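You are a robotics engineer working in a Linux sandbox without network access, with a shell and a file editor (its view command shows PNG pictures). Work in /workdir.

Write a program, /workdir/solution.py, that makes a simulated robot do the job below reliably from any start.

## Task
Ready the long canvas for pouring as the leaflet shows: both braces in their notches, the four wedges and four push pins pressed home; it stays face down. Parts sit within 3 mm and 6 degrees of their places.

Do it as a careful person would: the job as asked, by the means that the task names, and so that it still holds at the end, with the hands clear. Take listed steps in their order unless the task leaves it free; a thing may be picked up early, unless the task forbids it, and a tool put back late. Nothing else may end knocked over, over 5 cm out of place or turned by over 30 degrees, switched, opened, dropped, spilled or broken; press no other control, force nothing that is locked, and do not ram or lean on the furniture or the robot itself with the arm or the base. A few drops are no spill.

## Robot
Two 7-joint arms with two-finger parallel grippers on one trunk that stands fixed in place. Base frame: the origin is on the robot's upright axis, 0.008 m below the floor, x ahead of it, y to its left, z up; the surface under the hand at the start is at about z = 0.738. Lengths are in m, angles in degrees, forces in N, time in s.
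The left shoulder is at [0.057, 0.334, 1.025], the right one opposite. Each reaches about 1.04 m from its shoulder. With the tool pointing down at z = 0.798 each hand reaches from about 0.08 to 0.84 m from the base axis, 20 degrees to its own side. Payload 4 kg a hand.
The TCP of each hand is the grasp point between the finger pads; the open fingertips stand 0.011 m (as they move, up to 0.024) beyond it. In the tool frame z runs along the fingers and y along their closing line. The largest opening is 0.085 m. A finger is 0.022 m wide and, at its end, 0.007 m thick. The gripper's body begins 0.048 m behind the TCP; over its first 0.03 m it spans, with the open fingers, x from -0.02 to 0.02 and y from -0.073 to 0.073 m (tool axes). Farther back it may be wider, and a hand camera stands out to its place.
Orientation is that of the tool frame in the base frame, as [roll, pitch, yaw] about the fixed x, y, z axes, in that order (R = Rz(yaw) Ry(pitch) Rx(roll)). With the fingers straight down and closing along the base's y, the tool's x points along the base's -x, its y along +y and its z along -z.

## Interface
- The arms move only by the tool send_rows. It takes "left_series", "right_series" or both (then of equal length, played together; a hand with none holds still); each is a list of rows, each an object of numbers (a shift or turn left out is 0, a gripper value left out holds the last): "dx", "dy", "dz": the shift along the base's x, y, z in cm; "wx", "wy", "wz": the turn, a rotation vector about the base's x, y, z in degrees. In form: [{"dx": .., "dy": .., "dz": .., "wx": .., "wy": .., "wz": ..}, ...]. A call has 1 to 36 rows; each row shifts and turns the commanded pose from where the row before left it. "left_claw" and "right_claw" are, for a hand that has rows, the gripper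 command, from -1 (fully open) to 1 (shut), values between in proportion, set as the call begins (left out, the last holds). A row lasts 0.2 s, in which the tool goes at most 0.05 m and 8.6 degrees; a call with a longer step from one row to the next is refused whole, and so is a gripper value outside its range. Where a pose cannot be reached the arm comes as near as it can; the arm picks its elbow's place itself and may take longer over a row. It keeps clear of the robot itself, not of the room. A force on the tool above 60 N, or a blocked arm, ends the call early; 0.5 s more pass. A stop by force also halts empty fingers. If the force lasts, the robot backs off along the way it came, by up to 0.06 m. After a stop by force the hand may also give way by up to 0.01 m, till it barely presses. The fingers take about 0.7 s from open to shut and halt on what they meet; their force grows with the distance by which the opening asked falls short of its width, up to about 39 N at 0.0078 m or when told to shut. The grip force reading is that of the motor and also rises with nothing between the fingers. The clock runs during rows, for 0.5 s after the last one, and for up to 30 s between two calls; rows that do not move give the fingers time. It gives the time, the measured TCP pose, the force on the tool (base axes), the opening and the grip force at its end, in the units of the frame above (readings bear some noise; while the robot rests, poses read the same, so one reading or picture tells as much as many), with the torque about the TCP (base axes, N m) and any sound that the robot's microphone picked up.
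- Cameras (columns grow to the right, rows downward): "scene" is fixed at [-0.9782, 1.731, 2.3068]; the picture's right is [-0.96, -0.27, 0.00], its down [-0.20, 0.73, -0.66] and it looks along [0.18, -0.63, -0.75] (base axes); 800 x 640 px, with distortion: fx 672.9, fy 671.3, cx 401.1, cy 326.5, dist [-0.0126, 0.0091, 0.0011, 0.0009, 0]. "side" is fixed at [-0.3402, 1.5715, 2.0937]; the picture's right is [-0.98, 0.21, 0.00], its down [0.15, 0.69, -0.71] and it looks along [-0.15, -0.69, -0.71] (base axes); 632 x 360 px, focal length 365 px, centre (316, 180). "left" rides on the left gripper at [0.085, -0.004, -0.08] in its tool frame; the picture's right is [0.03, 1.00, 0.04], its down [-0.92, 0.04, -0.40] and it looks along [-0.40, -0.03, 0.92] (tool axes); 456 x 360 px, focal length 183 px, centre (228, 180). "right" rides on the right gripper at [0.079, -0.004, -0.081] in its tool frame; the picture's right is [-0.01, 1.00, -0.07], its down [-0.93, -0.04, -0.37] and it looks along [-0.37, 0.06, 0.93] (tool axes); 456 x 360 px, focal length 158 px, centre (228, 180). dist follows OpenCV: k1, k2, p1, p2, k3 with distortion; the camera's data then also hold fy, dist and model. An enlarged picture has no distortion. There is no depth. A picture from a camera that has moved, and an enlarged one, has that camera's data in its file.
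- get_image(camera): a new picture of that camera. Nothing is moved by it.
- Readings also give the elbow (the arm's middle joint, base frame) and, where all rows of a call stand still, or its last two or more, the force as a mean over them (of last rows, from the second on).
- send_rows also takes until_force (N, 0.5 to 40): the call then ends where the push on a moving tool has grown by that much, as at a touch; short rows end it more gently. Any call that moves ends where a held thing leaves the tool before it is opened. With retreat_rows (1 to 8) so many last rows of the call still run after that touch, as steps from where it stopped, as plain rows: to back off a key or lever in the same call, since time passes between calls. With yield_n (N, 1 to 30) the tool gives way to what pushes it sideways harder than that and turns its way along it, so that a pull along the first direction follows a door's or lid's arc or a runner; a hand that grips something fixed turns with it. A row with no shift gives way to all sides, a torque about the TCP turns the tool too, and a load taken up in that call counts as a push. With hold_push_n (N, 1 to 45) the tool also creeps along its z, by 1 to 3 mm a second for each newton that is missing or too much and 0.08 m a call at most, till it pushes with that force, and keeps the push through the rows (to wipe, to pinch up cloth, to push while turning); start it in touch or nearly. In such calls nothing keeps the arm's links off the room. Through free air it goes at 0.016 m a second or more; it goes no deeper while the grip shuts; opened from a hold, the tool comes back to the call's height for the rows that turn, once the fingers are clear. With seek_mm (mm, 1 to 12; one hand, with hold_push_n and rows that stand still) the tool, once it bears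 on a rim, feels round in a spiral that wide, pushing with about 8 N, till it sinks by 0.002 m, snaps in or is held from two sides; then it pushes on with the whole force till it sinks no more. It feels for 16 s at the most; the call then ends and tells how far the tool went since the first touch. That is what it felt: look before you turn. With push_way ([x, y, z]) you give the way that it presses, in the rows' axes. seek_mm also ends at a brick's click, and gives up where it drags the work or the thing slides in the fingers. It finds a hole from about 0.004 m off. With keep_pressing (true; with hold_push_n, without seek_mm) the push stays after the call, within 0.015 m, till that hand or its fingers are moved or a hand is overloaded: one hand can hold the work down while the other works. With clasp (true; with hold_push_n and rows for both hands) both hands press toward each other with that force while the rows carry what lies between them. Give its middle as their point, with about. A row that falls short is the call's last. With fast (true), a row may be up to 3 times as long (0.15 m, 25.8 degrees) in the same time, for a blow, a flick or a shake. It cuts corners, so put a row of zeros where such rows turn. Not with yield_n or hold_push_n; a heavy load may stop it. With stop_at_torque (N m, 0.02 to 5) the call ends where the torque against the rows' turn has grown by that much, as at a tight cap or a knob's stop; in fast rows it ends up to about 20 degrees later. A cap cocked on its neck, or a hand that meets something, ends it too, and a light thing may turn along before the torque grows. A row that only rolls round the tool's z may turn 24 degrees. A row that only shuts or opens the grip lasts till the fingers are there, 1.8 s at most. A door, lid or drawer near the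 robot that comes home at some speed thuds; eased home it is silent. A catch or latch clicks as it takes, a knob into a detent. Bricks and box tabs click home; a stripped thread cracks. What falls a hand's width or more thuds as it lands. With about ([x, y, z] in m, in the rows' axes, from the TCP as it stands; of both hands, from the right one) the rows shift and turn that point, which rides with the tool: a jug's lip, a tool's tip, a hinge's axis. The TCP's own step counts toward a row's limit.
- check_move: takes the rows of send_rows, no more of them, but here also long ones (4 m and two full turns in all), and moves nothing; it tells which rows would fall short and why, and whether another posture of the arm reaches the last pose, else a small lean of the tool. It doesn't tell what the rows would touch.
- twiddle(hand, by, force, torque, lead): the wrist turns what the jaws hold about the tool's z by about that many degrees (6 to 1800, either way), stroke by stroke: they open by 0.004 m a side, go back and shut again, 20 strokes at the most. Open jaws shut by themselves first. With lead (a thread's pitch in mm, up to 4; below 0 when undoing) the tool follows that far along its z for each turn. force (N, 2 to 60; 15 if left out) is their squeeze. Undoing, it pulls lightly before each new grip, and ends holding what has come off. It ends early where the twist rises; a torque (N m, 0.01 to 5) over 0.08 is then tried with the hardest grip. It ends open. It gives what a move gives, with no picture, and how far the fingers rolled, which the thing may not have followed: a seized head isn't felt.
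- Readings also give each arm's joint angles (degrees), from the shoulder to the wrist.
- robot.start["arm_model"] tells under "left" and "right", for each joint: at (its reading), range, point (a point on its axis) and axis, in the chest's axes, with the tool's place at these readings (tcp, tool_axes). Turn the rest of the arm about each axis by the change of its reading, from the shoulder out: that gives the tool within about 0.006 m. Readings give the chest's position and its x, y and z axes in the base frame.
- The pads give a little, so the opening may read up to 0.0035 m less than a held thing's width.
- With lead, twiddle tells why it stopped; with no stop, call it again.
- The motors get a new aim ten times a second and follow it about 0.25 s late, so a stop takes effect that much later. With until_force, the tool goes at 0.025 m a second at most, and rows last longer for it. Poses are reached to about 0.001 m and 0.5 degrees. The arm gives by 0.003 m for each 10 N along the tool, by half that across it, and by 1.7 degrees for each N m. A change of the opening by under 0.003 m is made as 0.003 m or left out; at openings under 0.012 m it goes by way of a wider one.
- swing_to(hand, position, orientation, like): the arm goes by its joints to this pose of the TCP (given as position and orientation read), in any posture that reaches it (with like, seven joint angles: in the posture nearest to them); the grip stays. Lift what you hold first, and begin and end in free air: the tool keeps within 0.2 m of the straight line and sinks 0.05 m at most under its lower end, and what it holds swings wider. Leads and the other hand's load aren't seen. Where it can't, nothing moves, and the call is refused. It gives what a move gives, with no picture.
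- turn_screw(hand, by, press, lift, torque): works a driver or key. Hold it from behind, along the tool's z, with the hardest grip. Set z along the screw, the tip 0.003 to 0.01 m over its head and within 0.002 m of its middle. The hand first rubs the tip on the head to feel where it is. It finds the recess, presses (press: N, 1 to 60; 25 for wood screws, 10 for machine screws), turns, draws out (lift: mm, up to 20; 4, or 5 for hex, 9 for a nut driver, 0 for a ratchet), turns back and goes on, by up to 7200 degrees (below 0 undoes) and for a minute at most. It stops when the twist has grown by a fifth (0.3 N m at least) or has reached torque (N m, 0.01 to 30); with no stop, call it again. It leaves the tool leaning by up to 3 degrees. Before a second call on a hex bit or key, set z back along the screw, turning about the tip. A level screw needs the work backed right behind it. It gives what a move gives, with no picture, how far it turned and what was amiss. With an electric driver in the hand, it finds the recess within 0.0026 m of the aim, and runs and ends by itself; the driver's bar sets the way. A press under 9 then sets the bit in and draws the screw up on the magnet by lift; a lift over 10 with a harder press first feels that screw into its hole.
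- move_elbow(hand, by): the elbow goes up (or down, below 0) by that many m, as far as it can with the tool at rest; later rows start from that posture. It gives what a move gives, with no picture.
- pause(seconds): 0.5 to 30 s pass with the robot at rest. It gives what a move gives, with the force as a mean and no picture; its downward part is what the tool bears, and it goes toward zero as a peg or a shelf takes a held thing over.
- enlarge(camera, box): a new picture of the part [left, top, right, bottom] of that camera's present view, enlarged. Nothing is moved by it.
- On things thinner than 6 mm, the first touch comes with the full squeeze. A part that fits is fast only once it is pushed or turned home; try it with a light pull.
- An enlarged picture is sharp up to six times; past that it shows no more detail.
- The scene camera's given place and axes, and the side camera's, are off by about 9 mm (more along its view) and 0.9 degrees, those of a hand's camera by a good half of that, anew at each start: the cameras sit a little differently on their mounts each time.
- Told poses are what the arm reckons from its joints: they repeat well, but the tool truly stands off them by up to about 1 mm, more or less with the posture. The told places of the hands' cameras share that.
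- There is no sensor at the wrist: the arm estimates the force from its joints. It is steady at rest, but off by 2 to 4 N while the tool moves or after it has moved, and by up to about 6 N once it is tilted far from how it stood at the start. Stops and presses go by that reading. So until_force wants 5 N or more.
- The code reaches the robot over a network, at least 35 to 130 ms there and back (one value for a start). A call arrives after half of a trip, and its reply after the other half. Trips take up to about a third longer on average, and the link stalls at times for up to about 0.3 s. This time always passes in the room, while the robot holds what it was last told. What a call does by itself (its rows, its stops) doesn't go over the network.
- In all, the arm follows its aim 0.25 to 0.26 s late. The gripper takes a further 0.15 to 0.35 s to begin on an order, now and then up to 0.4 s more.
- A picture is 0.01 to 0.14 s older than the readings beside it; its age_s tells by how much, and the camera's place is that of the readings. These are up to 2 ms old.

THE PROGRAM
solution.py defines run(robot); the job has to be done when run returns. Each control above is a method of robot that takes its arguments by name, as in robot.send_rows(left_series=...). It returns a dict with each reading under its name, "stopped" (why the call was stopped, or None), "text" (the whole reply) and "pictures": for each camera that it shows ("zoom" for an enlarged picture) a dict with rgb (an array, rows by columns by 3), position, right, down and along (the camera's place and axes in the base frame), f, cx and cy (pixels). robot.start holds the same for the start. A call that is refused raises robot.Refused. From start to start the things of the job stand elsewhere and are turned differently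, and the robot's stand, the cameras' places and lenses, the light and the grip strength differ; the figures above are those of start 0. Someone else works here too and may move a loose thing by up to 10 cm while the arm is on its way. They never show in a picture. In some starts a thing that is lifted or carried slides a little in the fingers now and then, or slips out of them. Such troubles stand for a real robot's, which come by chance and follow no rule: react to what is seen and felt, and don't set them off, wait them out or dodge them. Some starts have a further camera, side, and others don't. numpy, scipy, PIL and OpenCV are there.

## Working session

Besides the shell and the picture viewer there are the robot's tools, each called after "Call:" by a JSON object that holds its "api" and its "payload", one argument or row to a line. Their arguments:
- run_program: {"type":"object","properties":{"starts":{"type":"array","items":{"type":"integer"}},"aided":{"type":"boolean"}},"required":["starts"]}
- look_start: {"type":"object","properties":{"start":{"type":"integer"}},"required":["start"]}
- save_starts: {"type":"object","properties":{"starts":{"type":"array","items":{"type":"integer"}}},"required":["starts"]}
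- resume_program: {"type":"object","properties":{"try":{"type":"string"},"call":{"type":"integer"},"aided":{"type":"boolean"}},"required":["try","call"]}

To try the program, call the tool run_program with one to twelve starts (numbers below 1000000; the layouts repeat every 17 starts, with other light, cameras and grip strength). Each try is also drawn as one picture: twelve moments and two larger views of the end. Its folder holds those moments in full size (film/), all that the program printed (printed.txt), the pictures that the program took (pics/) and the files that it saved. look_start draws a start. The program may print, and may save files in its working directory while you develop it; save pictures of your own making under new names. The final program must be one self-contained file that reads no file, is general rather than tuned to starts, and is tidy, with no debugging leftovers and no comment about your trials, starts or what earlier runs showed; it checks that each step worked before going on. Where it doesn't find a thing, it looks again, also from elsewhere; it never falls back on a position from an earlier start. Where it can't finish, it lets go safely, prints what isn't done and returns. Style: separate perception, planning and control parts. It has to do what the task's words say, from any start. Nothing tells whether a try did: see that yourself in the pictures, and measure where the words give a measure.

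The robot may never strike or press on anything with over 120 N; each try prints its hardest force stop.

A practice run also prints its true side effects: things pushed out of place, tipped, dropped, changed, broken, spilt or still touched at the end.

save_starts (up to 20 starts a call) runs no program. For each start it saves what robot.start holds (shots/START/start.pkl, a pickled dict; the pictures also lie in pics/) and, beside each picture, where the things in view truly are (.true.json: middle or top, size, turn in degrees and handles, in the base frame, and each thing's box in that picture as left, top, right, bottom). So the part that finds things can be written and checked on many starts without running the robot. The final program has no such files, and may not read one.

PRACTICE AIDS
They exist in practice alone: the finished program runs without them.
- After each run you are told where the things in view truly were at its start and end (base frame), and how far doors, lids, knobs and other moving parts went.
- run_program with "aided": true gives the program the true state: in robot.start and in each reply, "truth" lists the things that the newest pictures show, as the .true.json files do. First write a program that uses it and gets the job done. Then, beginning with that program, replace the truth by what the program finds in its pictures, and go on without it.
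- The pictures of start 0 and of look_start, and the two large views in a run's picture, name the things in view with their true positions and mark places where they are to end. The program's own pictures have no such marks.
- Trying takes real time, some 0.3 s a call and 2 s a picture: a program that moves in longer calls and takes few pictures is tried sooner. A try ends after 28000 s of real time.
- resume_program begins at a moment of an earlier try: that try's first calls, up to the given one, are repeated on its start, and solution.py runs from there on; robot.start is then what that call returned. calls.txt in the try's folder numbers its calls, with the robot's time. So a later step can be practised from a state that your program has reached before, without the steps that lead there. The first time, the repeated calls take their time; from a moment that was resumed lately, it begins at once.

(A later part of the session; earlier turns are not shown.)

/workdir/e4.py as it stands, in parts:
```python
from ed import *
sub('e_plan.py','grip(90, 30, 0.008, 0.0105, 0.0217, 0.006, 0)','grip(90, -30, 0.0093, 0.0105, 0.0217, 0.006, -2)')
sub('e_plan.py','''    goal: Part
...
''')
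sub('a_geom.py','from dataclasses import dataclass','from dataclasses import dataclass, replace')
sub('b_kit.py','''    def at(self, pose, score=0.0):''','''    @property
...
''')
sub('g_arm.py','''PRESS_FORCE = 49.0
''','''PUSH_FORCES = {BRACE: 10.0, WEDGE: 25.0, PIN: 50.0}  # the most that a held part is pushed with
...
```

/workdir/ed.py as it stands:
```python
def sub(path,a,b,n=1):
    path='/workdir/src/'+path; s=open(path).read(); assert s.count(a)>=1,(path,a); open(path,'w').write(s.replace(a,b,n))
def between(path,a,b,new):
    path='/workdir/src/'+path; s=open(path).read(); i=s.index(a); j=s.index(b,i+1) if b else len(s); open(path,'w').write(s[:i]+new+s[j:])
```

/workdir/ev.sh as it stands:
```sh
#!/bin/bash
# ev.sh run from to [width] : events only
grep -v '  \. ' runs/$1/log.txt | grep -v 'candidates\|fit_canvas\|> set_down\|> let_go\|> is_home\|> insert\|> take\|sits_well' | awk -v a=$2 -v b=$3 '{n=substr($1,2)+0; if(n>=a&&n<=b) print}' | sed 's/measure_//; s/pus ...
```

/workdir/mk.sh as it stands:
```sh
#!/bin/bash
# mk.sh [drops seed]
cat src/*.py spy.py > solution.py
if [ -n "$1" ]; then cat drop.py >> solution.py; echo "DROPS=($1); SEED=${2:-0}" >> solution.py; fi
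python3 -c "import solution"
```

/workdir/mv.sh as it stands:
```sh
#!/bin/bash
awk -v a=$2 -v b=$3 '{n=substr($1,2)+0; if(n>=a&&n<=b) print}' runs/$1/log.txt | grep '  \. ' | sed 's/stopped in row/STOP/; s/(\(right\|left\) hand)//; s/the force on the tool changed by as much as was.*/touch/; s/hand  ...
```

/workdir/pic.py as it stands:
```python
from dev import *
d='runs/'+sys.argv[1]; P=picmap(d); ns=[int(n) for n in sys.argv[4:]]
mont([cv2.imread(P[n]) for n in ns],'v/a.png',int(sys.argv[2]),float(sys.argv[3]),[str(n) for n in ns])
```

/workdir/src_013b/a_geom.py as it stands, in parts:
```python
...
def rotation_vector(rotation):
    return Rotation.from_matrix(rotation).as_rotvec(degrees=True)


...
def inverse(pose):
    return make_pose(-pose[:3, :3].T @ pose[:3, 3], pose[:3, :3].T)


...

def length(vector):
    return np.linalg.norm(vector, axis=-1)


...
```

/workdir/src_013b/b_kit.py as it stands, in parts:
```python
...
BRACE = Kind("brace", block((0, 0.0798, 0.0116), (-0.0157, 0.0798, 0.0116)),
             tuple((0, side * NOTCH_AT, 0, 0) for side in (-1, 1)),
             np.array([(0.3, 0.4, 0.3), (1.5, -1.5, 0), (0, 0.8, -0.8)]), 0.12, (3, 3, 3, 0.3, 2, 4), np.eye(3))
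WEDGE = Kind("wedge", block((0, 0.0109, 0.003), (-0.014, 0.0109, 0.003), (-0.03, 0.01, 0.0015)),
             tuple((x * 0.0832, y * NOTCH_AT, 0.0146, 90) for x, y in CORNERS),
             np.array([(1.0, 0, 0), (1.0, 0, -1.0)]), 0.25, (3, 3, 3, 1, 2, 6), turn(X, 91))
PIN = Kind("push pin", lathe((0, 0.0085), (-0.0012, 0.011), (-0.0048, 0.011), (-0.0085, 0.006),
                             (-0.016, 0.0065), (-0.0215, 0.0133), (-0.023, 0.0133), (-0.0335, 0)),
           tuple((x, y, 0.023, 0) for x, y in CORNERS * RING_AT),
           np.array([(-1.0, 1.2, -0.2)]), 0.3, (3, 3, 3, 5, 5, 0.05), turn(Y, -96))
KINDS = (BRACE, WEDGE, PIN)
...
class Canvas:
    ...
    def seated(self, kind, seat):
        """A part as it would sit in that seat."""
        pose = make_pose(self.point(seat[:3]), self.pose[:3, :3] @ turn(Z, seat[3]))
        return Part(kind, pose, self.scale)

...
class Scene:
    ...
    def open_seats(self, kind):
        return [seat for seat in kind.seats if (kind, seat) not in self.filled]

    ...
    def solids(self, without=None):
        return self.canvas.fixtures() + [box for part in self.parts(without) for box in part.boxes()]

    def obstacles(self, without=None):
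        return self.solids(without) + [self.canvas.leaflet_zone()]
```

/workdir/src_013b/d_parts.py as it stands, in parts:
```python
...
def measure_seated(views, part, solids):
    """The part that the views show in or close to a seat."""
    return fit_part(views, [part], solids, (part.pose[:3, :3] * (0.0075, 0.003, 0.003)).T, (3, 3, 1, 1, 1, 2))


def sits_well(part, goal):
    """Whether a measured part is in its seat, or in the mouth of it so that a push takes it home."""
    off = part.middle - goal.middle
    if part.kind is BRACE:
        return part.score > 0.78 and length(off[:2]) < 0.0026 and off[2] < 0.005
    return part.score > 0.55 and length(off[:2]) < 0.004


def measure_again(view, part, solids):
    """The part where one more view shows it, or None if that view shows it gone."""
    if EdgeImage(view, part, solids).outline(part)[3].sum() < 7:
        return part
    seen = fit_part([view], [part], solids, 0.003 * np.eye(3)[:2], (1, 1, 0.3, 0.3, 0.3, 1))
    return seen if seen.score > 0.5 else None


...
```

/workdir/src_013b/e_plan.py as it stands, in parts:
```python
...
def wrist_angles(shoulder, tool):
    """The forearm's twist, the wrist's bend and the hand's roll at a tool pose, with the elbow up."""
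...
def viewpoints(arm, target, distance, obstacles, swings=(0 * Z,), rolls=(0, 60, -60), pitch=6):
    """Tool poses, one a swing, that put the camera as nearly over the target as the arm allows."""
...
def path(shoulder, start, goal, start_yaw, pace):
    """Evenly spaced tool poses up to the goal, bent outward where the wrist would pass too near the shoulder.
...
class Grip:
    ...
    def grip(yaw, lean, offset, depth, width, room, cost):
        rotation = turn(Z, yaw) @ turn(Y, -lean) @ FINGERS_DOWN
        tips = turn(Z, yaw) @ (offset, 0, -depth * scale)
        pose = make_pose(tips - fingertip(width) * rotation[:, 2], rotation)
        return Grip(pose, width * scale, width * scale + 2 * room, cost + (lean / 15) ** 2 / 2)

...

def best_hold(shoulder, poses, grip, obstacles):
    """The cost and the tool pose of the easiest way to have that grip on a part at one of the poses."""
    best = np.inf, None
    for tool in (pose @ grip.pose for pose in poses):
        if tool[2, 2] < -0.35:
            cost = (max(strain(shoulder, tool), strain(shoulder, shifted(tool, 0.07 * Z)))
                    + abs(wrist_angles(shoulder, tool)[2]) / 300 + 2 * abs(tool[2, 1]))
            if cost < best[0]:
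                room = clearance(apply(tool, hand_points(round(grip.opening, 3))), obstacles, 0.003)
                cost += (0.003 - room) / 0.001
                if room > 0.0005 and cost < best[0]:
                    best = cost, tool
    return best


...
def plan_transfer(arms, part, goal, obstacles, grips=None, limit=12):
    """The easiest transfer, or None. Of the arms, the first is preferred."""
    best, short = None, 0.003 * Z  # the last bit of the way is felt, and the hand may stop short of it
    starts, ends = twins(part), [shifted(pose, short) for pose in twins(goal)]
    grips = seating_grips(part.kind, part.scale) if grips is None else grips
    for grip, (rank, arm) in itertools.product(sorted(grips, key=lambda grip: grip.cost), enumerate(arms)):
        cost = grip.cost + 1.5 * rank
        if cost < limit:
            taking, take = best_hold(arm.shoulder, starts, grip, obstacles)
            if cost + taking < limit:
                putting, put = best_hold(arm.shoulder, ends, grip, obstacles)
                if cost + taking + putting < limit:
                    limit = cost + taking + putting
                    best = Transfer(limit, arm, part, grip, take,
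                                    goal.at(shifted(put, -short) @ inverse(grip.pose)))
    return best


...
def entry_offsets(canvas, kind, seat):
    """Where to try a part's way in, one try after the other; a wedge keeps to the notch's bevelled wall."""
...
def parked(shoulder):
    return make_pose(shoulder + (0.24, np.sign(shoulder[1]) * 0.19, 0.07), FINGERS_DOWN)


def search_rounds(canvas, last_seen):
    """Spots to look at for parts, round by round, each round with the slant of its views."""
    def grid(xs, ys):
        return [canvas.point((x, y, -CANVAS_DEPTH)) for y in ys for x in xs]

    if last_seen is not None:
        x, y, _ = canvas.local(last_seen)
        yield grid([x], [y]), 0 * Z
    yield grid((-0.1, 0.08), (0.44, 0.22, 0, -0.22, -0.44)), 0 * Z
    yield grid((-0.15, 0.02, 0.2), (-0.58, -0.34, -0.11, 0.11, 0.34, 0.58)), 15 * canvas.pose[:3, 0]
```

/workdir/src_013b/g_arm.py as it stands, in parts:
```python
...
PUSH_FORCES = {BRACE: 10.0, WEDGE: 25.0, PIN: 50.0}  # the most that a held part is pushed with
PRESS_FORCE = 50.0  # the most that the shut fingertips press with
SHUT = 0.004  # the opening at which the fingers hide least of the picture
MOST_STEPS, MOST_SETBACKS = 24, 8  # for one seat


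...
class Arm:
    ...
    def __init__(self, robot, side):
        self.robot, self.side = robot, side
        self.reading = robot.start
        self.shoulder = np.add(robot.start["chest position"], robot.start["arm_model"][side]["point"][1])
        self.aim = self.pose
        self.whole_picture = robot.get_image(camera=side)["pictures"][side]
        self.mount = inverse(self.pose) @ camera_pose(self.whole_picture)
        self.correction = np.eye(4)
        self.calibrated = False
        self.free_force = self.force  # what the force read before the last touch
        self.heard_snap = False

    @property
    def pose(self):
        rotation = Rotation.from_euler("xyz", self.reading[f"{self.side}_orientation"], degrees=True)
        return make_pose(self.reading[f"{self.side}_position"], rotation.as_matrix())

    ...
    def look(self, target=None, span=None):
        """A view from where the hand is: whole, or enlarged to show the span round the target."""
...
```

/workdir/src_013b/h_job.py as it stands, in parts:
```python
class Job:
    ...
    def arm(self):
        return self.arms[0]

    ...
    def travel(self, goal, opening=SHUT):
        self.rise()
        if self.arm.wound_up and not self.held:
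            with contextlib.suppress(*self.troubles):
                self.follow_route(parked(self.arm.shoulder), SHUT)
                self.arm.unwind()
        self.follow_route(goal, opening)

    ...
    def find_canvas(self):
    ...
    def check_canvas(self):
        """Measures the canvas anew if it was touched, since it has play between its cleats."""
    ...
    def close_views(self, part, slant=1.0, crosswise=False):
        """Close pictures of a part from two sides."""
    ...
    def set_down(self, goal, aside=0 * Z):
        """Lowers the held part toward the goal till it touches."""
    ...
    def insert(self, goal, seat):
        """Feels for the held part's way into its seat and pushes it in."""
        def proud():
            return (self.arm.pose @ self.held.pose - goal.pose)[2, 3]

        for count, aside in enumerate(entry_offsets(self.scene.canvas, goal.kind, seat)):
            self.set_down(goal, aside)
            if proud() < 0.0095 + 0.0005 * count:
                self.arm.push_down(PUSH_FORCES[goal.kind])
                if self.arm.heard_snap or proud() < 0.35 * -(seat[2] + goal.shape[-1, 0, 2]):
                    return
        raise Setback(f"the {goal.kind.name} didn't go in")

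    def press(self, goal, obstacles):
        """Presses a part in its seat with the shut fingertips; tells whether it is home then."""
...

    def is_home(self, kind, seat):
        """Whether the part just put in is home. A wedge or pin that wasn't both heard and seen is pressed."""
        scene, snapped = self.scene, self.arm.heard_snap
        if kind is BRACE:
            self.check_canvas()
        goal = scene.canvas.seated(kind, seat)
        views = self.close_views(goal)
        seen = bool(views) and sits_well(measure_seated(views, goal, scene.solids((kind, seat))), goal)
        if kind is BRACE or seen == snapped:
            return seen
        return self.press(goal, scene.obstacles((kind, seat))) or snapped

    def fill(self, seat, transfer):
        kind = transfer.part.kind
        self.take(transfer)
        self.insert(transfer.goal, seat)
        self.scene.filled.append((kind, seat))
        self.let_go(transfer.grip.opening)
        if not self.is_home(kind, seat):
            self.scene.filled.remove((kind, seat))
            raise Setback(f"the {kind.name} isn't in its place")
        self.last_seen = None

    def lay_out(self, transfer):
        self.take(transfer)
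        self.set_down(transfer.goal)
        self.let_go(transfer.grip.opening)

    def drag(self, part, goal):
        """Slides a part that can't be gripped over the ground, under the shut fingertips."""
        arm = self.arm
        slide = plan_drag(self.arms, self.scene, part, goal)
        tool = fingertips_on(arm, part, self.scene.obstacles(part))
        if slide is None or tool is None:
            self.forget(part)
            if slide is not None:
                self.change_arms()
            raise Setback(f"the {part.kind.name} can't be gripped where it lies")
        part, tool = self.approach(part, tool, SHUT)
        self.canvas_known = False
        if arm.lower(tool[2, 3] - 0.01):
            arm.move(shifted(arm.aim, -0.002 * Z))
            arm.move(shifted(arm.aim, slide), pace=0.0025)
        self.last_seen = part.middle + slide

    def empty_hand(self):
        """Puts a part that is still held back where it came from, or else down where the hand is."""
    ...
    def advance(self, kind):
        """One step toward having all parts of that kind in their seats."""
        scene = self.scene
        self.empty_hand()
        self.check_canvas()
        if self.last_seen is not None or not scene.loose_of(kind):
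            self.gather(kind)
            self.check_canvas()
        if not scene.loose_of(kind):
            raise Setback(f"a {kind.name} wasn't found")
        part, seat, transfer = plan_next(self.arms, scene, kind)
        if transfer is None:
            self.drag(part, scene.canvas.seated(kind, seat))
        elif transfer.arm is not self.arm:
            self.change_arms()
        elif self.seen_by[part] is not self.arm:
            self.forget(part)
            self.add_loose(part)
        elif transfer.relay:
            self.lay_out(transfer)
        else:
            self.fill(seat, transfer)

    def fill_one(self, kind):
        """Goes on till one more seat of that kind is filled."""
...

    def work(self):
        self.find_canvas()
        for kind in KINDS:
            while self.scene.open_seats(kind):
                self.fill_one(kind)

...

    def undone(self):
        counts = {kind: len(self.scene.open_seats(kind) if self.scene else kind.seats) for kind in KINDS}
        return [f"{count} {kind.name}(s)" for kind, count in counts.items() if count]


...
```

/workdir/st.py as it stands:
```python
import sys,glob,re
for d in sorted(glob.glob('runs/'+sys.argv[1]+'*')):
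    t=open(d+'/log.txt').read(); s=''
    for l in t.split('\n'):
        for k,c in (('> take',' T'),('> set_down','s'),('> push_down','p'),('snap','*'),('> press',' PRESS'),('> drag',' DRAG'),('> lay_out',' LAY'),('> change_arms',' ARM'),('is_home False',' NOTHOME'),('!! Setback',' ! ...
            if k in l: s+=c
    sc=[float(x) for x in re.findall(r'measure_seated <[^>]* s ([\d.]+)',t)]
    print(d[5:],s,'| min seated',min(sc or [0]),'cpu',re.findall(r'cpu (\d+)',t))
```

```bash
cd /workdir && cat > /tmp/e.py <<'E'
import sys; sys.path.insert(0,'/workdir')
from ed import *
sub('g_arm.py','PRESS_FORCE = 50.0','MOUTHS = {BRACE: 0.01, WEDGE: 0.01, PIN: 0.0135}  # how proud a part may stand in the mouth of its seat\nPRESS_FORCE = 50.0')
sub('h_job.py','''        for count, aside in enumerate(entry_offsets(self.scene.canvas, goal.kind, seat)):
            self.set_down(goal, aside)
            if proud() < 0.0095 + 0.0005 * count:''','''        for aside in entry_offsets(self.scene.canvas, goal.kind, seat):
            self.set_down(goal, aside)
            if proud() < MOUTHS[goal.kind]:''')
# poses that went wrong
sub('e_plan.py','''def best_hold(shoulder, poses, grip, obstacles):
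    """The cost and the tool pose of the easiest way to have that grip on a part at one of the poses."""
    best = np.inf, None
''','''def best_hold(arm, poses, grip, obstacles):
    """The cost and the tool pose of the easiest way to have that grip on a part at one of the poses."""
    shoulder, best = arm.shoulder, (np.inf, None)
''')
sub('e_plan.py','''+ abs(wrist_angles(shoulder, tool)[2]) / 300 + 2 * abs(tool[2, 1]))''','''+ abs(wrist_angles(shoulder, tool)[2]) / 300 + 2 * abs(tool[2, 1])
                    + 0.7 * sum(alike(tool, pose) for pose in arm.failed_poses))''')
sub('e_plan.py','best_hold(arm.shoulder,','best_hold(arm,',9)
sub('a_geom.py','''def length(vector):''','''def alike(first, second):
    between = inverse(first) @ second
    return length(between[:3, 3]) < 0.02 and length(rotation_vector(between[:3, :3])) < 18


def length(vector):''')
sub('g_arm.py','''        self.heard_snap = False

''','''        self.heard_snap = False
        self.failed_poses = []  # at which handling went wrong; plans shun them

''')
between('h_job.py','    def is_home(self','    def fill(self','''    def looks_seated(self, kind, seat):
        goal = self.scene.canvas.seated(kind, seat)
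        views = self.close_views(goal)
        return bool(views) and sits_well(measure_seated(views, goal, self.scene.solids((kind, seat))), goal)

    def is_home(self, kind, seat):
        """Whether the part just put in is home. A wedge or pin that wasn't both heard and seen is pressed."""
        scene, snapped = self.scene, self.arm.heard_snap
        if kind is BRACE:
            self.check_canvas()
        seen = self.looks_seated(kind, seat)
        if kind is BRACE or seen == snapped:
            return seen
        return self.press(scene.canvas.seated(kind, seat), scene.obstacles((kind, seat))) or snapped

''')
sub('h_job.py','''        elif transfer.relay:
            self.lay_out(transfer)
        else:
            self.fill(seat, transfer)
''','''        else:
            self.carry_out(transfer, seat)
''')
sub('h_job.py','''    def drag(self, part, goal):''','''    def carry_out(self, transfer, seat):
        try:
            if transfer.relay:
                self.lay_out(transfer)
            else:
                self.fill(seat, transfer)
        except self.troubles:
            self.arm.failed_poses += [transfer.take, transfer.goal.pose @ transfer.grip.pose]
            raise

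    def drag(self, part, goal):''')
between('h_job.py','    def work(self):','    def undone','''    def review(self):
        """A look over the whole canvas. A seat that looks empty, also from close by, counts as open again."""
        scene = self.scene
        self.travel(overlook(self.arm, scene))
        view = self.arm.look(scene.canvas.pose[:3, 3], 0.42)
        for kind, seat in list(scene.filled):
            if not (measure_again(view, scene.canvas.seated(kind, seat), scene.solids((kind, seat)))
                    or self.looks_seated(kind, seat)):
                scene.filled.remove((kind, seat))

    def work(self):
        self.find_canvas()
        for _ in range(MOST_ROUNDS):
            for kind in KINDS:
                while self.scene.open_seats(kind):
                    self.fill_one(kind)
            self.review()
            if not self.undone():
                break

    def clear_hands(self):
        if self.scene is not None:
            self.empty_hand()
            self.travel(overlook(self.arm, self.scene))

''')
sub('g_arm.py','MOST_STEPS, MOST_SETBACKS = 24, 8  # for one seat','MOST_STEPS, MOST_SETBACKS = 24, 8  # for one seat\nMOST_ROUNDS = 2  # through the whole leaflet')
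sub('e_plan.py','''def search_rounds''','''def overlook(arm, scene):
    """A tool pose high over the canvas."""
    return (viewpoints(arm, scene.canvas.pose[:3, 3], 0.36, scene.obstacles()) + [parked(arm.shoulder)])[0]


def search_rounds''')
E
python3 /tmp/e.py; grep -n "arms\b.*=" t5.py | head
```

```text
4:arms=[NS(side='R',shoulder=np.array([.06,-.33,1.025])),NS(side='L',shoulder=np.array([.06,.33,1.025]))]
```

```bash
cd /workdir && cat > /tmp/e.py <<'E'
import sys; sys.path.insert(0,'/workdir')
from ed import *
between('h_job.py','    def review(self):','    def work(self)','''    def review(self):
        """A look over the whole canvas. A seat whose part is neither seen nor felt counts as open again."""
        scene = self.scene
        self.travel(overlook(self.arm, scene))
        view = self.arm.look(scene.canvas.pose[:3, 3], 0.42)
        for filled in list(scene.filled):
            goal = scene.canvas.seated(*filled)
            if not (measure_again(view, goal, scene.solids(filled)) or self.looks_seated(*filled)
                    or self.press(goal, scene.obstacles(filled))):
                scene.filled.remove(filled)

''')
E
python3 /tmp/e.py; sed -i "s/NS(side='R',/NS(failed_poses=[],side='R',/; s/NS(side='L',/NS(failed_poses=[],side='L',/" t5.py; ./mk.sh 1,2,2 5
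```

```text
(no output)
```

Call:
{"api": "run_program", "payload": {
  "starts": [11,14,15,16,2,12],
  "aided": true
}}

```text
start 11: the program ran to its end; ended at 1115 s after 653 calls; force stops 0; side effects: none; picture: runs/015_start11/film.png
truly, at the start (base frame, m): canvas brace middle [0.635, 0.157, 0.762], turned -62.0 degrees; canvas brace middle [0.501, -0.541, 0.762], turned -178.0 degrees; canvas wedge middle [0.44, 0.164, 0.773], turned 101.0 degrees; giant push pin middle [0.574, -0.502, 0.775], turned 85.0 degrees; canvas wedge middle [0.492, 0.174, 0.773], turned 101.0 degrees; giant push pin middle [0.625, -0.492, 0.775], turned -79.0 degrees; canvas wedge middle [0.544, 0.185, 0.773], turned 101.0 degrees; giant push pin middle [0.677, -0.481, 0.775], turned -79.0 degrees; canvas wedge middle [0.595, 0.195, 0.773], turned -80.0 degrees; giant push pin middle [0.728, -0.471, 0.775], turned -79.0 degrees; long blank canvas middle [0.591, -0.152, 0.768], turned -79.0 degrees; canvas work board middle [0.573, -0.156, 0.754], turned -79.0 degrees
truly, at the end (base frame, m): canvas brace middle [0.58, -0.088, 0.775], turned -79.0 degrees; canvas brace middle [0.604, -0.215, 0.775], turned 101.0 degrees; canvas wedge middle [0.525, -0.231, 0.782], turned 101.0 degrees; giant push pin middle [0.551, -0.335, 0.789], turned 114.0 degrees; canvas wedge middle [0.684, -0.2, 0.782], turned 101.0 degrees; giant push pin middle [0.485, 0.003, 0.789], turned -19.0 degrees; canvas wedge middle [0.659, -0.072, 0.782], turned 101.0 degrees; giant push pin middle [0.699, -0.306, 0.789], turned -49.0 degrees; canvas wedge middle [0.5, -0.103, 0.782], turned -77.0 degrees; giant push pin middle [0.633, 0.032, 0.789], turned -75.0 degrees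; long blank canvas middle [0.592, -0.152, 0.768], turned -79.0 degrees; canvas work board middle [0.573, -0.156, 0.754], turned -79.0 degrees; canvas leaflet middle [0.861, -0.07, 0.872], turned -73.0 degrees; parcel work board middle [0.651, -0.14, 0.627], turned -79.0 degrees
110 Setback: DEV DROP brace
343 Setback: DEV DROP wedge
461 Setback: DEV DROP push pin
511 Setback: DEV DROP push pin
653 The canvas is ready for pouring.

start 14: the program ran to its end; ended at 1280 s after 698 calls; force stops 0; side effects: none; picture: runs/015_start14/film.png
truly, at the start (base frame, m): canvas brace middle [0.341, -0.154, 0.754], turned -170.0 degrees; canvas brace middle [0.438, -0.602, 0.754], turned -101.0 degrees; canvas wedge middle [0.456, 0.057, 0.766], turned 82.0 degrees; giant push pin middle [0.35, -0.629, 0.768], turned -99.0 degrees; canvas wedge middle [0.509, 0.049, 0.766], turned 81.0 degrees; giant push pin middle [0.403, -0.637, 0.768], turned -40.0 degrees; canvas wedge middle [0.562, 0.041, 0.766], turned 81.0 degrees; giant push pin middle [0.456, -0.645, 0.768], turned 95.0 degrees; canvas wedge middle [0.615, 0.033, 0.766], turned 81.0 degrees; giant push pin middle [0.51, -0.653, 0.768], turned -33.0 degrees; long blank canvas middle [0.49, -0.299, 0.761], turned -99.0 degrees; canvas work board middle [0.471, -0.296, 0.747], turned -99.0 degrees; canvas leaflet middle [0.775, -0.322, 0.858], turned -105.0 degrees
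truly, at the end (base frame, m): canvas brace middle [0.479, -0.365, 0.768], turned 81.0 degrees; canvas brace middle [0.481, -0.373, 0.784], turned -95.0 degrees; canvas wedge middle [0.456, 0.057, 0.766], turned 82.0 degrees; giant push pin middle [0.35, -0.629, 0.768], turned -99.0 degrees; canvas wedge middle [0.509, 0.049, 0.766], turned 81.0 degrees; giant push pin middle [0.403, -0.637, 0.768], turned -40.0 degrees; canvas wedge middle [0.562, 0.041, 0.766], turned 81.0 degrees; giant push pin middle [0.456, -0.645, 0.768], turned 95.0 degrees; canvas wedge middle [0.615, 0.033, 0.766], turned 81.0 degrees; giant push pin middle [0.51, -0.653, 0.768], turned -33.0 degrees; long blank canvas middle [0.49, -0.3, 0.761], turned -99.0 degrees; canvas work board middle [0.471, -0.296, 0.747], turned -99.0 degrees; canvas leaflet middle [0.775, -0.322, 0.858], turned -105.0 degrees
175 Setback: DEV DROP brace
223 Setback: the right arm fell short of a pose
291 Setback: the right arm fell short of a pose
451 Setback: a brace wasn't found
579 Setback: a brace wasn't found
637 Setback: the brace can't be gripped where it lies
647 Setback: the brace can't be gripped where it lies
695 Setback: the right arm fell short of a pose
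695 Stopped: no way was found to seat another brace
698 Not in place: 1 brace(s), 4 wedge(s), 4 push pin(s)

start 15: the program ran to its end; ended at 1581 s after 864 calls; force stops 0; side effects: none; picture: runs/015_start15/film.png
truly, at the start (base frame, m): canvas brace middle [0.52, 0.243, 0.759], turned -69.0 degrees; canvas brace middle [0.433, -0.067, 0.759], turned 175.0 degrees; canvas wedge middle [0.421, 0.267, 0.771], turned 104.0 degrees; giant push pin middle [0.593, -0.408, 0.773], turned -76.0 degrees; canvas wedge middle [0.473, 0.28, 0.771], turned 104.0 degrees; giant push pin middle [0.645, -0.395, 0.773], turned -41.0 degrees; canvas wedge middle [0.526, 0.294, 0.771], turned 104.0 degrees; giant push pin middle [0.698, -0.382, 0.773], turned -76.0 degrees; canvas wedge middle [0.578, 0.307, 0.771], turned -74.0 degrees; giant push pin middle [0.75, -0.369, 0.773], turned -76.0 degrees; long blank canvas middle [0.593, -0.049, 0.766], turned -76.0 degrees; canvas work board middle [0.574, -0.054, 0.751], turned -76.0 degrees
truly, at the end (base frame, m): canvas brace middle [0.609, -0.114, 0.773], turned -76.0 degrees; canvas brace middle [0.576, 0.015, 0.773], turned 104.0 degrees; canvas wedge middle [0.528, -0.135, 0.781], turned 105.0 degrees; giant push pin middle [0.561, -0.24, 0.787], turned -45.0 degrees; canvas wedge middle [0.689, -0.094, 0.781], turned 104.0 degrees; giant push pin middle [0.473, 0.102, 0.787], turned 19.0 degrees; canvas wedge middle [0.656, 0.035, 0.781], turned 104.0 degrees; giant push pin middle [0.624, 0.141, 0.787], turned 85.0 degrees; canvas wedge middle [0.495, -0.005, 0.781], turned 104.0 degrees; giant push pin middle [0.711, -0.202, 0.787], turned -75.0 degrees; long blank canvas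 middle [0.592, -0.05, 0.766], turned -76.0 degrees; canvas work board middle [0.574, -0.054, 0.751], turned -76.0 degrees; canvas leaflet middle [0.849, 0.031, 0.872], turned -76.0 degrees
113 Setback: DEV DROP brace
294 Setback: DEV DROP wedge
318 Setback: DEV DROP wedge
436 Setback: the fingers didn't close on the wedge
456 Setback: the fingers didn't close on the wedge
510 Setback: the fingers didn't close on the wedge
602 Setback: DEV DROP push pin
684 Setback: DEV DROP push pin
760 Setback: the right arm stopped in row 11 (right hand): the held thing left the tool; the c
864 The canvas is ready for pouring.

start 16: the program ran to its end; ended at 1496 s after 805 calls; force stops 0; side effects: none; picture: runs/015_start16/film.png
truly, at the start (base frame, m): canvas brace middle [0.392, 0.017, 0.753], turned 70.0 degrees; canvas brace middle [0.484, -0.513, 0.753], turned -76.0 degrees; canvas wedge middle [0.395, 0.088, 0.765], turned -90.0 degrees; giant push pin middle [0.421, -0.61, 0.766], turned -88.0 degrees; canvas wedge middle [0.45, 0.09, 0.765], turned -90.0 degrees; giant push pin middle [0.475, -0.608, 0.766], turned -88.0 degrees; canvas wedge middle [0.504, 0.091, 0.765], turned -89.0 degrees; giant push pin middle [0.529, -0.606, 0.766], turned -88.0 degrees; canvas wedge middle [0.558, 0.093, 0.765], turned 92.0 degrees; giant push pin middle [0.583, -0.605, 0.766], turned -179.0 degrees; long blank canvas middle [0.497, -0.258, 0.76], turned -88.0 degrees; canvas work board middle [0.477, -0.259, 0.745], turned -88.0 degrees; canvas leaflet middle [0.764, -0.227, 0.866], turned -88.0 degrees
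truly, at the end (base frame, m): canvas brace middle [0.494, -0.19, 0.766], turned 92.0 degrees; canvas brace middle [0.498, -0.324, 0.766], turned -88.0 degrees; canvas wedge middle [0.41, -0.193, 0.774], turned 92.0 degrees; giant push pin middle [0.412, -0.083, 0.781], turned -27.0 degrees; canvas wedge middle [0.577, -0.188, 0.774], turned -88.0 degrees; giant push pin middle [0.58, -0.432, 0.78], turned -88.0 degrees; canvas wedge middle [0.581, -0.321, 0.774], turned 92.0 degrees; giant push pin middle [0.568, -0.078, 0.78], turned -27.0 degrees; canvas wedge middle [0.415, -0.327, 0.774], turned -88.0 degrees; giant push pin middle [0.424, -0.436, 0.781], turned -118.0 degrees; long blank canvas middle [0.496, -0.257, 0.76], turned -88.0 degrees; canvas work board middle [0.477, -0.259, 0.745], turned -88.0 degrees; canvas leaflet middle [0.764, -0.227, 0.866], turned -88.0 degrees
105 Setback: the fingers met something on their way to the brace
123 Setback: DEV DROP brace
329 Setback: DEV DROP wedge
414 Setback: DEV DROP wedge
461 Setback: the fingers didn't close on the wedge
568 Setback: DEV DROP push pin
706 Setback: DEV DROP push pin
805 The canvas is ready for pouring.

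start 2: the program ran to its end; ended at 944 s after 465 calls; force stops 0; side effects: none; picture: runs/015_start2/film.png
truly, at the start (base frame, m): canvas brace middle [0.494, 0.227, 0.762], turned -94.0 degrees; canvas brace middle [0.371, -0.438, 0.762], turned 7.0 degrees; canvas wedge middle [0.393, 0.151, 0.774], turned 92.0 degrees; giant push pin middle [0.428, -0.545, 0.775], turned -87.0 degrees; canvas wedge middle [0.447, 0.153, 0.774], turned 93.0 degrees; giant push pin middle [0.482, -0.543, 0.775], turned -87.0 degrees; canvas wedge middle [0.501, 0.156, 0.774], turned 93.0 degrees; giant push pin middle [0.536, -0.54, 0.775], turned -87.0 degrees; canvas wedge middle [0.555, 0.159, 0.774], turned 94.0 degrees; giant push pin middle [0.59, -0.537, 0.775], turned 179.0 degrees; long blank canvas middle [0.499, -0.193, 0.768], turned -87.0 degrees; canvas work board middle [0.479, -0.194, 0.754], turned -87.0 degrees; canvas leaflet middle [0.782, -0.167, 0.861], turned -90.0 degrees; parcel work board middle [0.559, -0.19, 0.626], turned -87.0 degrees
truly, at the end (base frame, m): canvas brace middle [0.496, -0.127, 0.775], turned 93.0 degrees; canvas brace middle [0.502, -0.26, 0.775], turned 93.0 degrees; canvas wedge middle [0.413, -0.131, 0.783], turned 93.0 degrees; giant push pin middle [0.428, -0.545, 0.775], turned -87.0 degrees; canvas wedge middle [0.446, 0.078, 0.757], turned 49.0 degrees; giant push pin middle [0.482, -0.543, 0.775], turned -87.0 degrees; canvas wedge middle [0.585, -0.256, 0.783], turned 93.0 degrees; giant push pin middle [0.536, -0.54, 0.775], turned -87.0 degrees; canvas wedge middle [0.578, -0.123, 0.783], turned 93.0 degrees; giant push pin middle [0.59, -0.537, 0.775], turned 179.0 degrees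; long blank canvas middle [0.499, -0.193, 0.768], turned -87.0 degrees; canvas work board middle [0.479, -0.194, 0.754], turned -87.0 degrees; canvas leaflet middle [0.782, -0.167, 0.861], turned -90.0 degrees
142 Setback: DEV DROP brace
154 Setback: the right arm stopped in row 8 (right hand): the held thing left the tool; the co
287 Setback: DEV DROP wedge
331 Setback: the wedge is no longer where it was
343 Setback: the wedge is no longer where it was
350 Setback: the wedge can't be gripped where it lies
410 Setback: the wedge is no longer where it was
417 Setback: the wedge can't be gripped where it lies
452 Setback: the wedge is no longer where it was
464 Setback: the wedge is no longer where it was
464 Stopped: no way was found to seat another wedge
465 Not in place: 1 wedge(s), 4 push pin(s)

start 12: the program ran to its end; ended at 1212 s after 576 calls; force stops 0; side effects: none; picture: runs/015_start12/film.png
truly, at the start (base frame, m): canvas brace middle [0.504, 0.001, 0.756], turned -105.0 degrees; canvas brace middle [0.39, -0.677, 0.741], turned -99.0 degrees; canvas wedge middle [0.421, 0.089, 0.768], turned 83.0 degrees; giant push pin middle [0.341, -0.581, 0.769], turned -97.0 degrees; canvas wedge middle [0.472, 0.083, 0.768], turned 83.0 degrees; giant push pin middle [0.393, -0.587, 0.769], turned 54.0 degrees; canvas wedge middle [0.524, 0.077, 0.768], turned 83.0 degrees; giant push pin middle [0.445, -0.593, 0.769], turned -97.0 degrees; canvas wedge middle [0.576, 0.07, 0.768], turned 85.0 degrees; giant push pin middle [0.496, -0.599, 0.769], turned -97.0 degrees; long blank canvas middle [0.466, -0.256, 0.763], turned -97.0 degrees; canvas work board middle [0.447, -0.254, 0.748], turned -97.0 degrees; canvas leaflet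 middle [0.735, -0.268, 0.862], turned -100.0 degrees
truly, at the end (base frame, m): canvas brace middle [0.458, -0.321, 0.769], turned -97.0 degrees; canvas brace middle [0.474, -0.193, 0.769], turned -97.0 degrees; canvas wedge middle [0.538, -0.331, 0.777], turned -97.0 degrees; giant push pin middle [0.341, -0.581, 0.769], turned -97.0 degrees; canvas wedge middle [0.553, -0.202, 0.777], turned 83.0 degrees; giant push pin middle [0.393, -0.587, 0.769], turned 54.0 degrees; canvas wedge middle [0.379, -0.312, 0.777], turned 83.0 degrees; giant push pin middle [0.52, -0.436, 0.783], turned -63.0 degrees; canvas wedge middle [0.394, -0.183, 0.777], turned 82.0 degrees; giant push pin middle [0.618, -0.279, 0.747], turned 62.0 degrees; long blank canvas middle [0.466, -0.257, 0.763], turned -97.0 degrees; canvas work board middle [0.447, -0.254, 0.748], turned -97.0 degrees; canvas leaflet middle [0.735, -0.268, 0.862], turned -100.0 degrees
139 Setback: the right arm stopped in row 2 (right hand): the held thing left the tool; the co
166 Setback: DEV DROP brace
180 Setback: the right arm stopped in row 3 (right hand): the held thing left the tool; the co
266 Setback: DEV DROP wedge
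314 Setback: DEV DROP wedge
533 Setback: DEV DROP push pin
539 Setback: the push pin can't be gripped where it lies
545 Setback: the push pin can't be gripped where it lies
551 Setback: the push pin can't be gripped where it lies
557 Setback: the push pin can't be gripped where it lies
563 Setback: the push pin can't be gripped where it lies
569 Setback: the push pin can't be gripped where it lies
575 Setback: the push pin can't be gripped where it lies
575 Stopped: no way was found to seat another push pin
576 Not in place: 3 push pin(s)
```

```bash
cd /workdir; python3 st.py 015; ./ev.sh 015_start14 175 300 170
```

```text
015_start11  T ! LAY Ts Tsp Tsp Tsp* Ts*p Ts*p ARM T ! LAY Ts Tsp* ARM Tsp* T ! LAY Ts T ! LAY Ts Tsp* Tsp* Tsp* | min seated 0.7 cpu ['107']
015_start12  Tsp DRAG ! T ! DRAG ! Tsp Tsp* T ! Tsp* T ! LAY Ts Tsp PRESS*p LAY Ts Tsp PRESSp* Tsp* T ! DRAG ! DRAG ! DRAG ! DRAG ! DRAG ! DRAG ! DRAG ! | min seated 0.69 cpu ['1347']
015_start14  Tsssp DRAG T ! ! ! ! ! DRAG ! DRAG ! ! | min seated 0.88 cpu ['336']
015_start15  T ! Tsp Tsp Tsp* ARM Tsp* T ! T ! LAY Ts Tsssssp* LAY T ! LAY T ! LAY Ts T ! LAY Ts Tsp* ARM T ! Tsp* LAY Ts T ! LAY Ts LAY Ts T ! Tsp* Tsp* Tsp* | min seated 0.68 cpu ['202']
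015_start16  T ! T ! LAY Ts Tsp LAY Ts Tsp Ts*p Tsp* T ! Tsp* LAY Ts T ! LAY Ts T ! Tsp PRESSp Tsp* T ! Tsp* Tsp* LAY Ts T ! LAY Ts LAY Ts Tsp* | min seated 0.62 cpu ['178']
015_start2  Tsp T ! T ! Tsp Tsp* Ts*p Ts*p T ! LAY Ts T ! T ! DRAG ARM ! ARM T ! DRAG ARM ! ARM T ! T ! | min seated 0.72 cpu ['229']
[175] !! Setback: DEV DROP brace
[181] loose <brace [ 0.2681 -0.3919 0.7423] yaw 89.9 tilt 1.3 s 0.43 err [-210.9 -26.9 -25.7] tyaw 81.0 ttilt 0>
[185] fallen <brace [ 0.2675 -0.3919 0.7418] yaw 89.2 tilt 5.6 s 0.43 err [-211.5 -26.9 -26.2] tyaw 81.0 ttilt 0>
[189] loose <brace [ 0.5494 -0.4268 0.7873] yaw 66.3 tilt 1.6 s 0.41 err [ 68.4 -53.8 3.3] tyaw -95.0 ttilt 0>
[193] loose <brace [ 0.5629 -0.3044 0.7894] yaw 93.1 tilt 11.0 s 0.39 err [83.9 60.6 21.4] tyaw 81.0 ttilt 0>
[217] loose <brace [ 0.2478 -0.6032 0.7662] yaw 86.4 tilt 14.9 s 0.42 err [-233.2 -230.2 -17.8] tyaw -95.0 ttilt 0>
[223] !! Setback: the right arm fell short of a pose
[231] loose <brace [ 0.2742 -0.3915 0.7417] yaw 81.2 tilt 11.0 s 0.46 err [-204.8 -26.5 -26.3] tyaw 81.0 ttilt 0>
[235] fallen <brace [ 0.2778 -0.3971 0.7534] yaw 81.3 tilt 89.8 s 0.51 err [-201.2 -32.1 -14.6] tyaw 81.0 ttilt 0>
[239] loose <brace [ 0.2525 -0.5326 0.7459] yaw 81.2 tilt 5.5 s 0.49 err [-228.5 -159.6 -38.1] tyaw -95.0 ttilt 0>
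[243] fallen <brace [ 0.2549 -0.5355 0.7549] yaw 81.2 tilt 76.8 s 0.52 err [-226.1 -162.5 -29.1] tyaw -95.0 ttilt 0>
[249] loose <brace [ 0.5483 -0.4466 0.7369] yaw 69.0 tilt 0.0 s 0.00 err [ 67.3 -73.6 -47.1] tyaw -95.0 ttilt 0>
[253] loose <brace [ 0.3925 -0.4027 0.7847] yaw 93.1 tilt 1.4 s 0.47 err [-88.5 -29.7 0.7] tyaw -95.0 ttilt 0>
[257] fallen None
[261] loose None
[285] loose <brace [ 0.248 -0.6029 0.7663] yaw 86.4 tilt 15.2 s 0.42 err [-233. -229.9 -17.7] tyaw -95.0 ttilt 0>
[291] !! Setback: the right arm fell short of a pose
[299] loose <brace [ 0.2754 -0.3955 0.7453] yaw 83.3 tilt 11.8 s 0.44 err [-203.6 -30.5 -22.7] tyaw 81.0 ttilt 0>
```

```bash
cd /workdir && ./ev.sh 015_start2 287 420 170; echo; ./ev.sh 015_start12 533 546 170
```

```text
[287] !! Setback: DEV DROP wedge
[293] loose <wedge [ 0.4892 -0.1932 0.7591] yaw -134.6 tilt 89.8 s 0.77 err [ 0.2 -0.2 -0.9] tyaw 46.0 ttilt 90>
[297] fallen <wedge [ 0.4892 -0.1932 0.758 ] yaw -134.6 tilt 89.2 s 0.76 err [ 0.2 -0.2 -2. ] tyaw 46.0 ttilt 90>
[297] plan (-0.0832 -0.0667 0.0146 90) <right cost 6.9 grip [ 0. 0.0225 -0.0193] lean 89 w 0.0217/0.0357>)
[297] > lay_out
[299] again <wedge [ 0.4889 -0.1927 0.7582] yaw -134.3 tilt 89.2 s 0.82 err [-0.1 0.3 -1.8] tyaw 46.0 ttilt 90>
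[306] held <wedge [0.4451 0.0778 0.8262] yaw -132.2 tilt 91.0 s 0.66 err [ 0.1 -0.2 0.2] tyaw 49.0 ttilt 91>
[325] loose <wedge [0.4465 0.1533 0.7536] yaw 92.9 tilt 0.0 s 0.54 err [ 0.5 75.3 -3.4] tyaw 49.0 ttilt 90>
[325] fallen <wedge [0.4461 0.1528 0.7531] yaw -88.2 tilt 2.2 s 0.49 err [ 0.1 74.8 -3.9] tyaw 49.0 ttilt 90>
[329] loose <wedge [0.4458 0.0781 0.7574] yaw -131.8 tilt 90.2 s 0.65 err [-0.2 0.1 0.4] tyaw 49.0 ttilt 90>
[329] fallen <wedge [0.4458 0.078 0.7565] yaw -131.7 tilt 89.6 s 0.65 err [-0.2 -0. -0.5] tyaw 49.0 ttilt 90>
[329] plan (-0.0832 -0.0667 0.0146 90) <right cost 5.9 grip [0. 0.0212 0.0102] lean 30 w 0.0216/0.0336>)
[331] again None
[331] !! Setback: the wedge is no longer where it was
[337] loose <wedge [0.4471 0.1526 0.7536] yaw 92.9 tilt 0.0 s 0.54 err [ 1.1 74.6 -3.4] tyaw 49.0 ttilt 90>
[337] fallen <wedge [0.4471 0.1526 0.7536] yaw 92.9 tilt 0.0 s 0.54 err [ 1.1 74.6 -3.4] tyaw 49.0 ttilt 90>
[341] loose <wedge [0.4459 0.0782 0.7571] yaw -131.6 tilt 90.6 s 0.66 err [-0.1 0.2 0.1] tyaw 49.0 ttilt 90>
[341] fallen <wedge [0.4458 0.0781 0.7567] yaw -131.6 tilt 89.7 s 0.69 err [-0.2 0.1 -0.3] tyaw 49.0 ttilt 90>
[341] plan (-0.0832 -0.0667 0.0146 90) <right cost 7.4 grip [0. 0.0212 0.0102] lean 30 w 0.0216/0.0336>)
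[343] again None
[343] !! Setback: the wedge is no longer where it was
[349] loose <wedge [0.447 0.1535 0.7536] yaw 92.9 tilt 0.0 s 0.56 err [ 1. 75.5 -3.4] tyaw 49.0 ttilt 90>
[349] fallen <wedge [0.447 0.1535 0.7536] yaw 92.9 tilt 0.0 s 0.56 err [ 1. 75.5 -3.4] tyaw 49.0 ttilt 90>
[349] plan (-0.0832 -0.0667 0.0146 90) None)
[349] > drag
[349] plan_drag [-0.0217 0.0336 0. ]
[349] > change_arms
[350] !! Setback: the wedge can't be gripped where it lies
[350] > calibrate
[389] loose <wedge [0.4457 0.0783 0.757 ] yaw -131.7 tilt 90.9 s 0.69 err [-0.3 0.3 -0. ] tyaw 49.0 ttilt 90>
[393] fallen <wedge [0.4458 0.0782 0.7565] yaw -131.5 tilt 89.9 s 0.63 err [-0.2 0.2 -0.5] tyaw 49.0 ttilt 90>
[393] plan (-0.0832 -0.0667 0.0146 90) <right cost 10.3 grip [0. 0.0212 0.0102] lean 30 w 0.0216/0.0336>)
[393] > change_arms
[404] plan (-0.0832 -0.0667 0.0146 90) <right cost 8.8 grip [0. 0.0212 0.0102] lean 30 w 0.0216/0.0336>)
[408] loose <wedge [0.4459 0.0781 0.7568] yaw -131.4 tilt 90.3 s 0.70 err [-0.1 0.1 -0.2] tyaw 49.0 ttilt 90>
[408] fallen <wedge [0.4459 0.0781 0.7565] yaw -131.5 tilt 90.0 s 0.70 err [-0.1 0.1 -0.5] tyaw 49.0 ttilt 90>
[408] plan (-0.0832 -0.0667 0.0146 90) <right cost 8.8 grip [0. 0.0212 0.0102] lean 30 w 0.0216/0.0336>)
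[410] again None
[410] !! Setback: the wedge is no longer where it was
[416] loose <wedge [0.447 0.1529 0.7536] yaw 92.9 tilt 0.0 s 0.56 err [ 1. 74.9 -3.4] tyaw 49.0 ttilt 90>
[416] fallen <wedge [0.447 0.1529 0.7536] yaw 92.9 tilt 0.0 s 0.56 err [ 1. 74.9 -3.4] tyaw 49.0 ttilt 90>
[416] plan (-0.0832 -0.0667 0.0146 90) None)
[416] > drag
[416] plan_drag [-0.0217 0.0336 0. ]
[416] > change_arms
[417] !! Setback: the wedge can't be gripped where it lies

[533] !! Setback: DEV DROP pin
[539] loose <pin [ 0.6173 -0.2803 0.7478] yaw -24.3 tilt 101.5 s 0.75 err [-0.7 -1.3 0.8] tyaw 62.0 ttilt 103>
[539] fallen <pin [ 0.6173 -0.2802 0.7477] yaw -42.2 tilt 101.3 s 0.75 err [-0.7 -1.2 0.7] tyaw 62.0 ttilt 103>
[539] plan (0.0780 0.1775 0.0230 0) None)
[539] > drag
[539] plan_drag None
[539] !! Setback: the pin can't be gripped where it lies
[545] loose <pin [ 0.6175 -0.2804 0.7475] yaw -36.1 tilt 100.1 s 0.79 err [-0.5 -1.4 0.5] tyaw 62.0 ttilt 103>
[545] fallen <pin [ 0.6175 -0.2804 0.7479] yaw -42.0 tilt 102.2 s 0.79 err [-0.5 -1.4 0.9] tyaw 62.0 ttilt 103>
[545] plan (0.0780 0.1775 0.0230 0) None)
[545] > drag
[545] plan_drag None
[545] !! Setback: the pin can't be gripped where it lies
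```

```bash
cd /workdir && ./mv.sh 015_start12 134 140 200 | cut -d' ' -f1,5-; echo; ./ev.sh 015_start15 425 515 150 | grep -v 'loose\|lay_out'; ./mv.sh 015_start15 431 436 150 | cut -d' ' -f1,5-;  ./mv.sh 015_start15 505 510 150 | cut -d' ' -f1,5-; python3 pic.py 015_start2 3 0.6 329 331 343
```

```text
[135] [0.3907 -0.6769 0.7946] [179.9 0.7 -9.4] F [-0.4 -0.3 -0.2] w 0.0033 q [-40 41 10 98 -9 42 45] 
[136] [0.3908 -0.6773 0.7728] [179.9 0.7 -9.4] F [-0.3 -1.4 -0.1] w 0.0033 q [-40 44 9 99 -9 39 45] STOP 14 : touch
[137] [0.391 -0.6778 0.7728] [179.8 0.5 -9.4] F [-0.8 -2.0 3.0] w 0.0026 q [-40 44 9 99 -9 38 45] 
[138] [0.3891 -0.6971 0.7724] [179.9 0.7 -9.3] F [0.3 1.5 5.0] w 0.0 q [-42 45 9 96 -9 40 46] 
[139] [0.3887 -0.697 0.7788] [179.7 0.5 -9.3] F [0.4 -1.0 -1.4] w 0.0023 q [-42 44 9 96 -9 41 46] STOP 2 : the held thing left the tool; the commanded pose is now the measured one
[140] [0.389 -0.6971 0.8421] [179.7 0.6 -9.3] F [0.3 -0.8 -1.6] w 0.004 q [-42 38 10 94 -7 50 45] 

[429] plan (-0.0832 -0.0667 0.0146 90) <left cost 7.6 grip [-0.0051 0.0217 -0.0149] lean 90 w 0.0298/0.0438>)
[431] again <wedge [0.4453 0.2245 0.7545] yaw 101.5 tilt 90.6 s 0.83 err [-0.7 -0.5 0.5] tyaw 102.0 ttilt 90>
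[436] !! Setback: the fingers didn't close on the wedge
[447] fallen <wedge [0.4361 0.2235 0.756 ] yaw 100.4 tilt 90.3 s 0.74 err [-0.9 -0.5 2. ] tyaw 100.0 ttilt 90>
[447] plan (-0.0832 -0.0667 0.0146 90) <left cost 7.7 grip [-0.0054 0.0215 -0.0149] lean 90 w 0.0298/0.0438>)
[449] again <wedge [0.4361 0.2234 0.7545] yaw 100.4 tilt 90.2 s 0.84 err [-0.9 -0.6 0.5] tyaw 100.0 ttilt 90>
[456] !! Setback: the fingers didn't close on the wedge
[467] fallen <wedge [0.4276 0.2214 0.7561] yaw 104.7 tilt 90.5 s 0.75 err [-0.4 -0.6 2.1] tyaw 105.0 ttilt 90>
[467] plan (-0.0832 -0.0667 0.0146 90) <left cost 8.3 grip [ 0.0046 0.0216 -0.0149] lean 90 w 0.0298/0.0438>)
[469] again <wedge [0.4275 0.2215 0.7546] yaw 104.8 tilt 90.4 s 0.84 err [-0.5 -0.5 0.6] tyaw 105.0 ttilt 90>
[477] held <wedge [0.5814 0.2299 0.8253] yaw 164.6 tilt 90.9 s 0.77 err [-0.6 -0.1 0.3] tyaw 165.0 ttilt 90>
[503] fallen <wedge [0.5818 0.2291 0.7559] yaw 164.3 tilt 90.4 s 0.77 err [-0.2 0.1 1.9] tyaw 164.0 ttilt 90>
[503] plan (-0.0832 -0.0667 0.0146 90) <left cost 6.0 grip [0. 0.0212 0.0102] lean 30 w 0.0216/0.0336>)
[505] again <wedge [0.5823 0.2298 0.7548] yaw 164.4 tilt 90.3 s 0.80 err [0.3 0.8 0.8] tyaw 164.0 ttilt 90>
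[510] !! Setback: the fingers didn't close on the wedge
[432] [0.4473 0.2197 0.7998] [179.3 -0.2 -78.7] F [-0.5 -0.2 1.0] w 0.0436 q [ 3 36 -18 113 17 35 47] 
[433] [0.4478 0.2196 0.7735] [179.6 -0.2 -78.7] F [-1.0 -1.9 5.4] w 0.0436 q [ 4 39 -16 114 19 30 45] 
[434] [0.4475 0.2205 0.7778] [179.3 0.2 -78.7] F [-1.0 -1.6 -0.7] w 0.0436 q [ 4 38 -16 113 19 32 46] 
[435] [0.449 0.2202 0.7809] [179.6 0.1 -78.7] F [0.2 -0.9 5.8] w 0.0 q [ 4 38 -16 113 19 32 46] 
[436] [0.4487 0.2202 0.781] [179.5 0.1 -78.7] F [-0.9 -1.6 0.1] w 0.0439 q [ 4 38 -16 113 19 32 46] 
[506] [0.5885 0.2532 0.7989] [179.5 -60.3 -105.2] F [-1.3 1.1 -0.7] w 0.0331 q [-41 95 -83 60 30 83 96] 
[507] [0.5884 0.2532 0.7724] [180.0 -60.4 -105.8] F [-2.1 0.9 3.5] w 0.0331 q [-41 98 -83 59 32 82 97] 
[508] [0.5884 0.2529 0.7775] [179.7 -60.4 -105.5] F [-2.0 0.6 -2.2] w 0.0335 q [-41 97 -83 59 32 82 97] 
[509] [0.5887 0.2531 0.7785] [179.8 -60.4 -105.6] F [-1.6 2.0 1.0] w 0.0 q [-41 97 -83 59 32 82 97] STOP 2 : the held thing left the tool; t
[510] [0.5887 0.2531 0.7785] [179.7 -60.4 -105.5] F [-1.4 1.7 -1.0] w 0.0338 q [-41 97 -83 59 32 83 97] 
```

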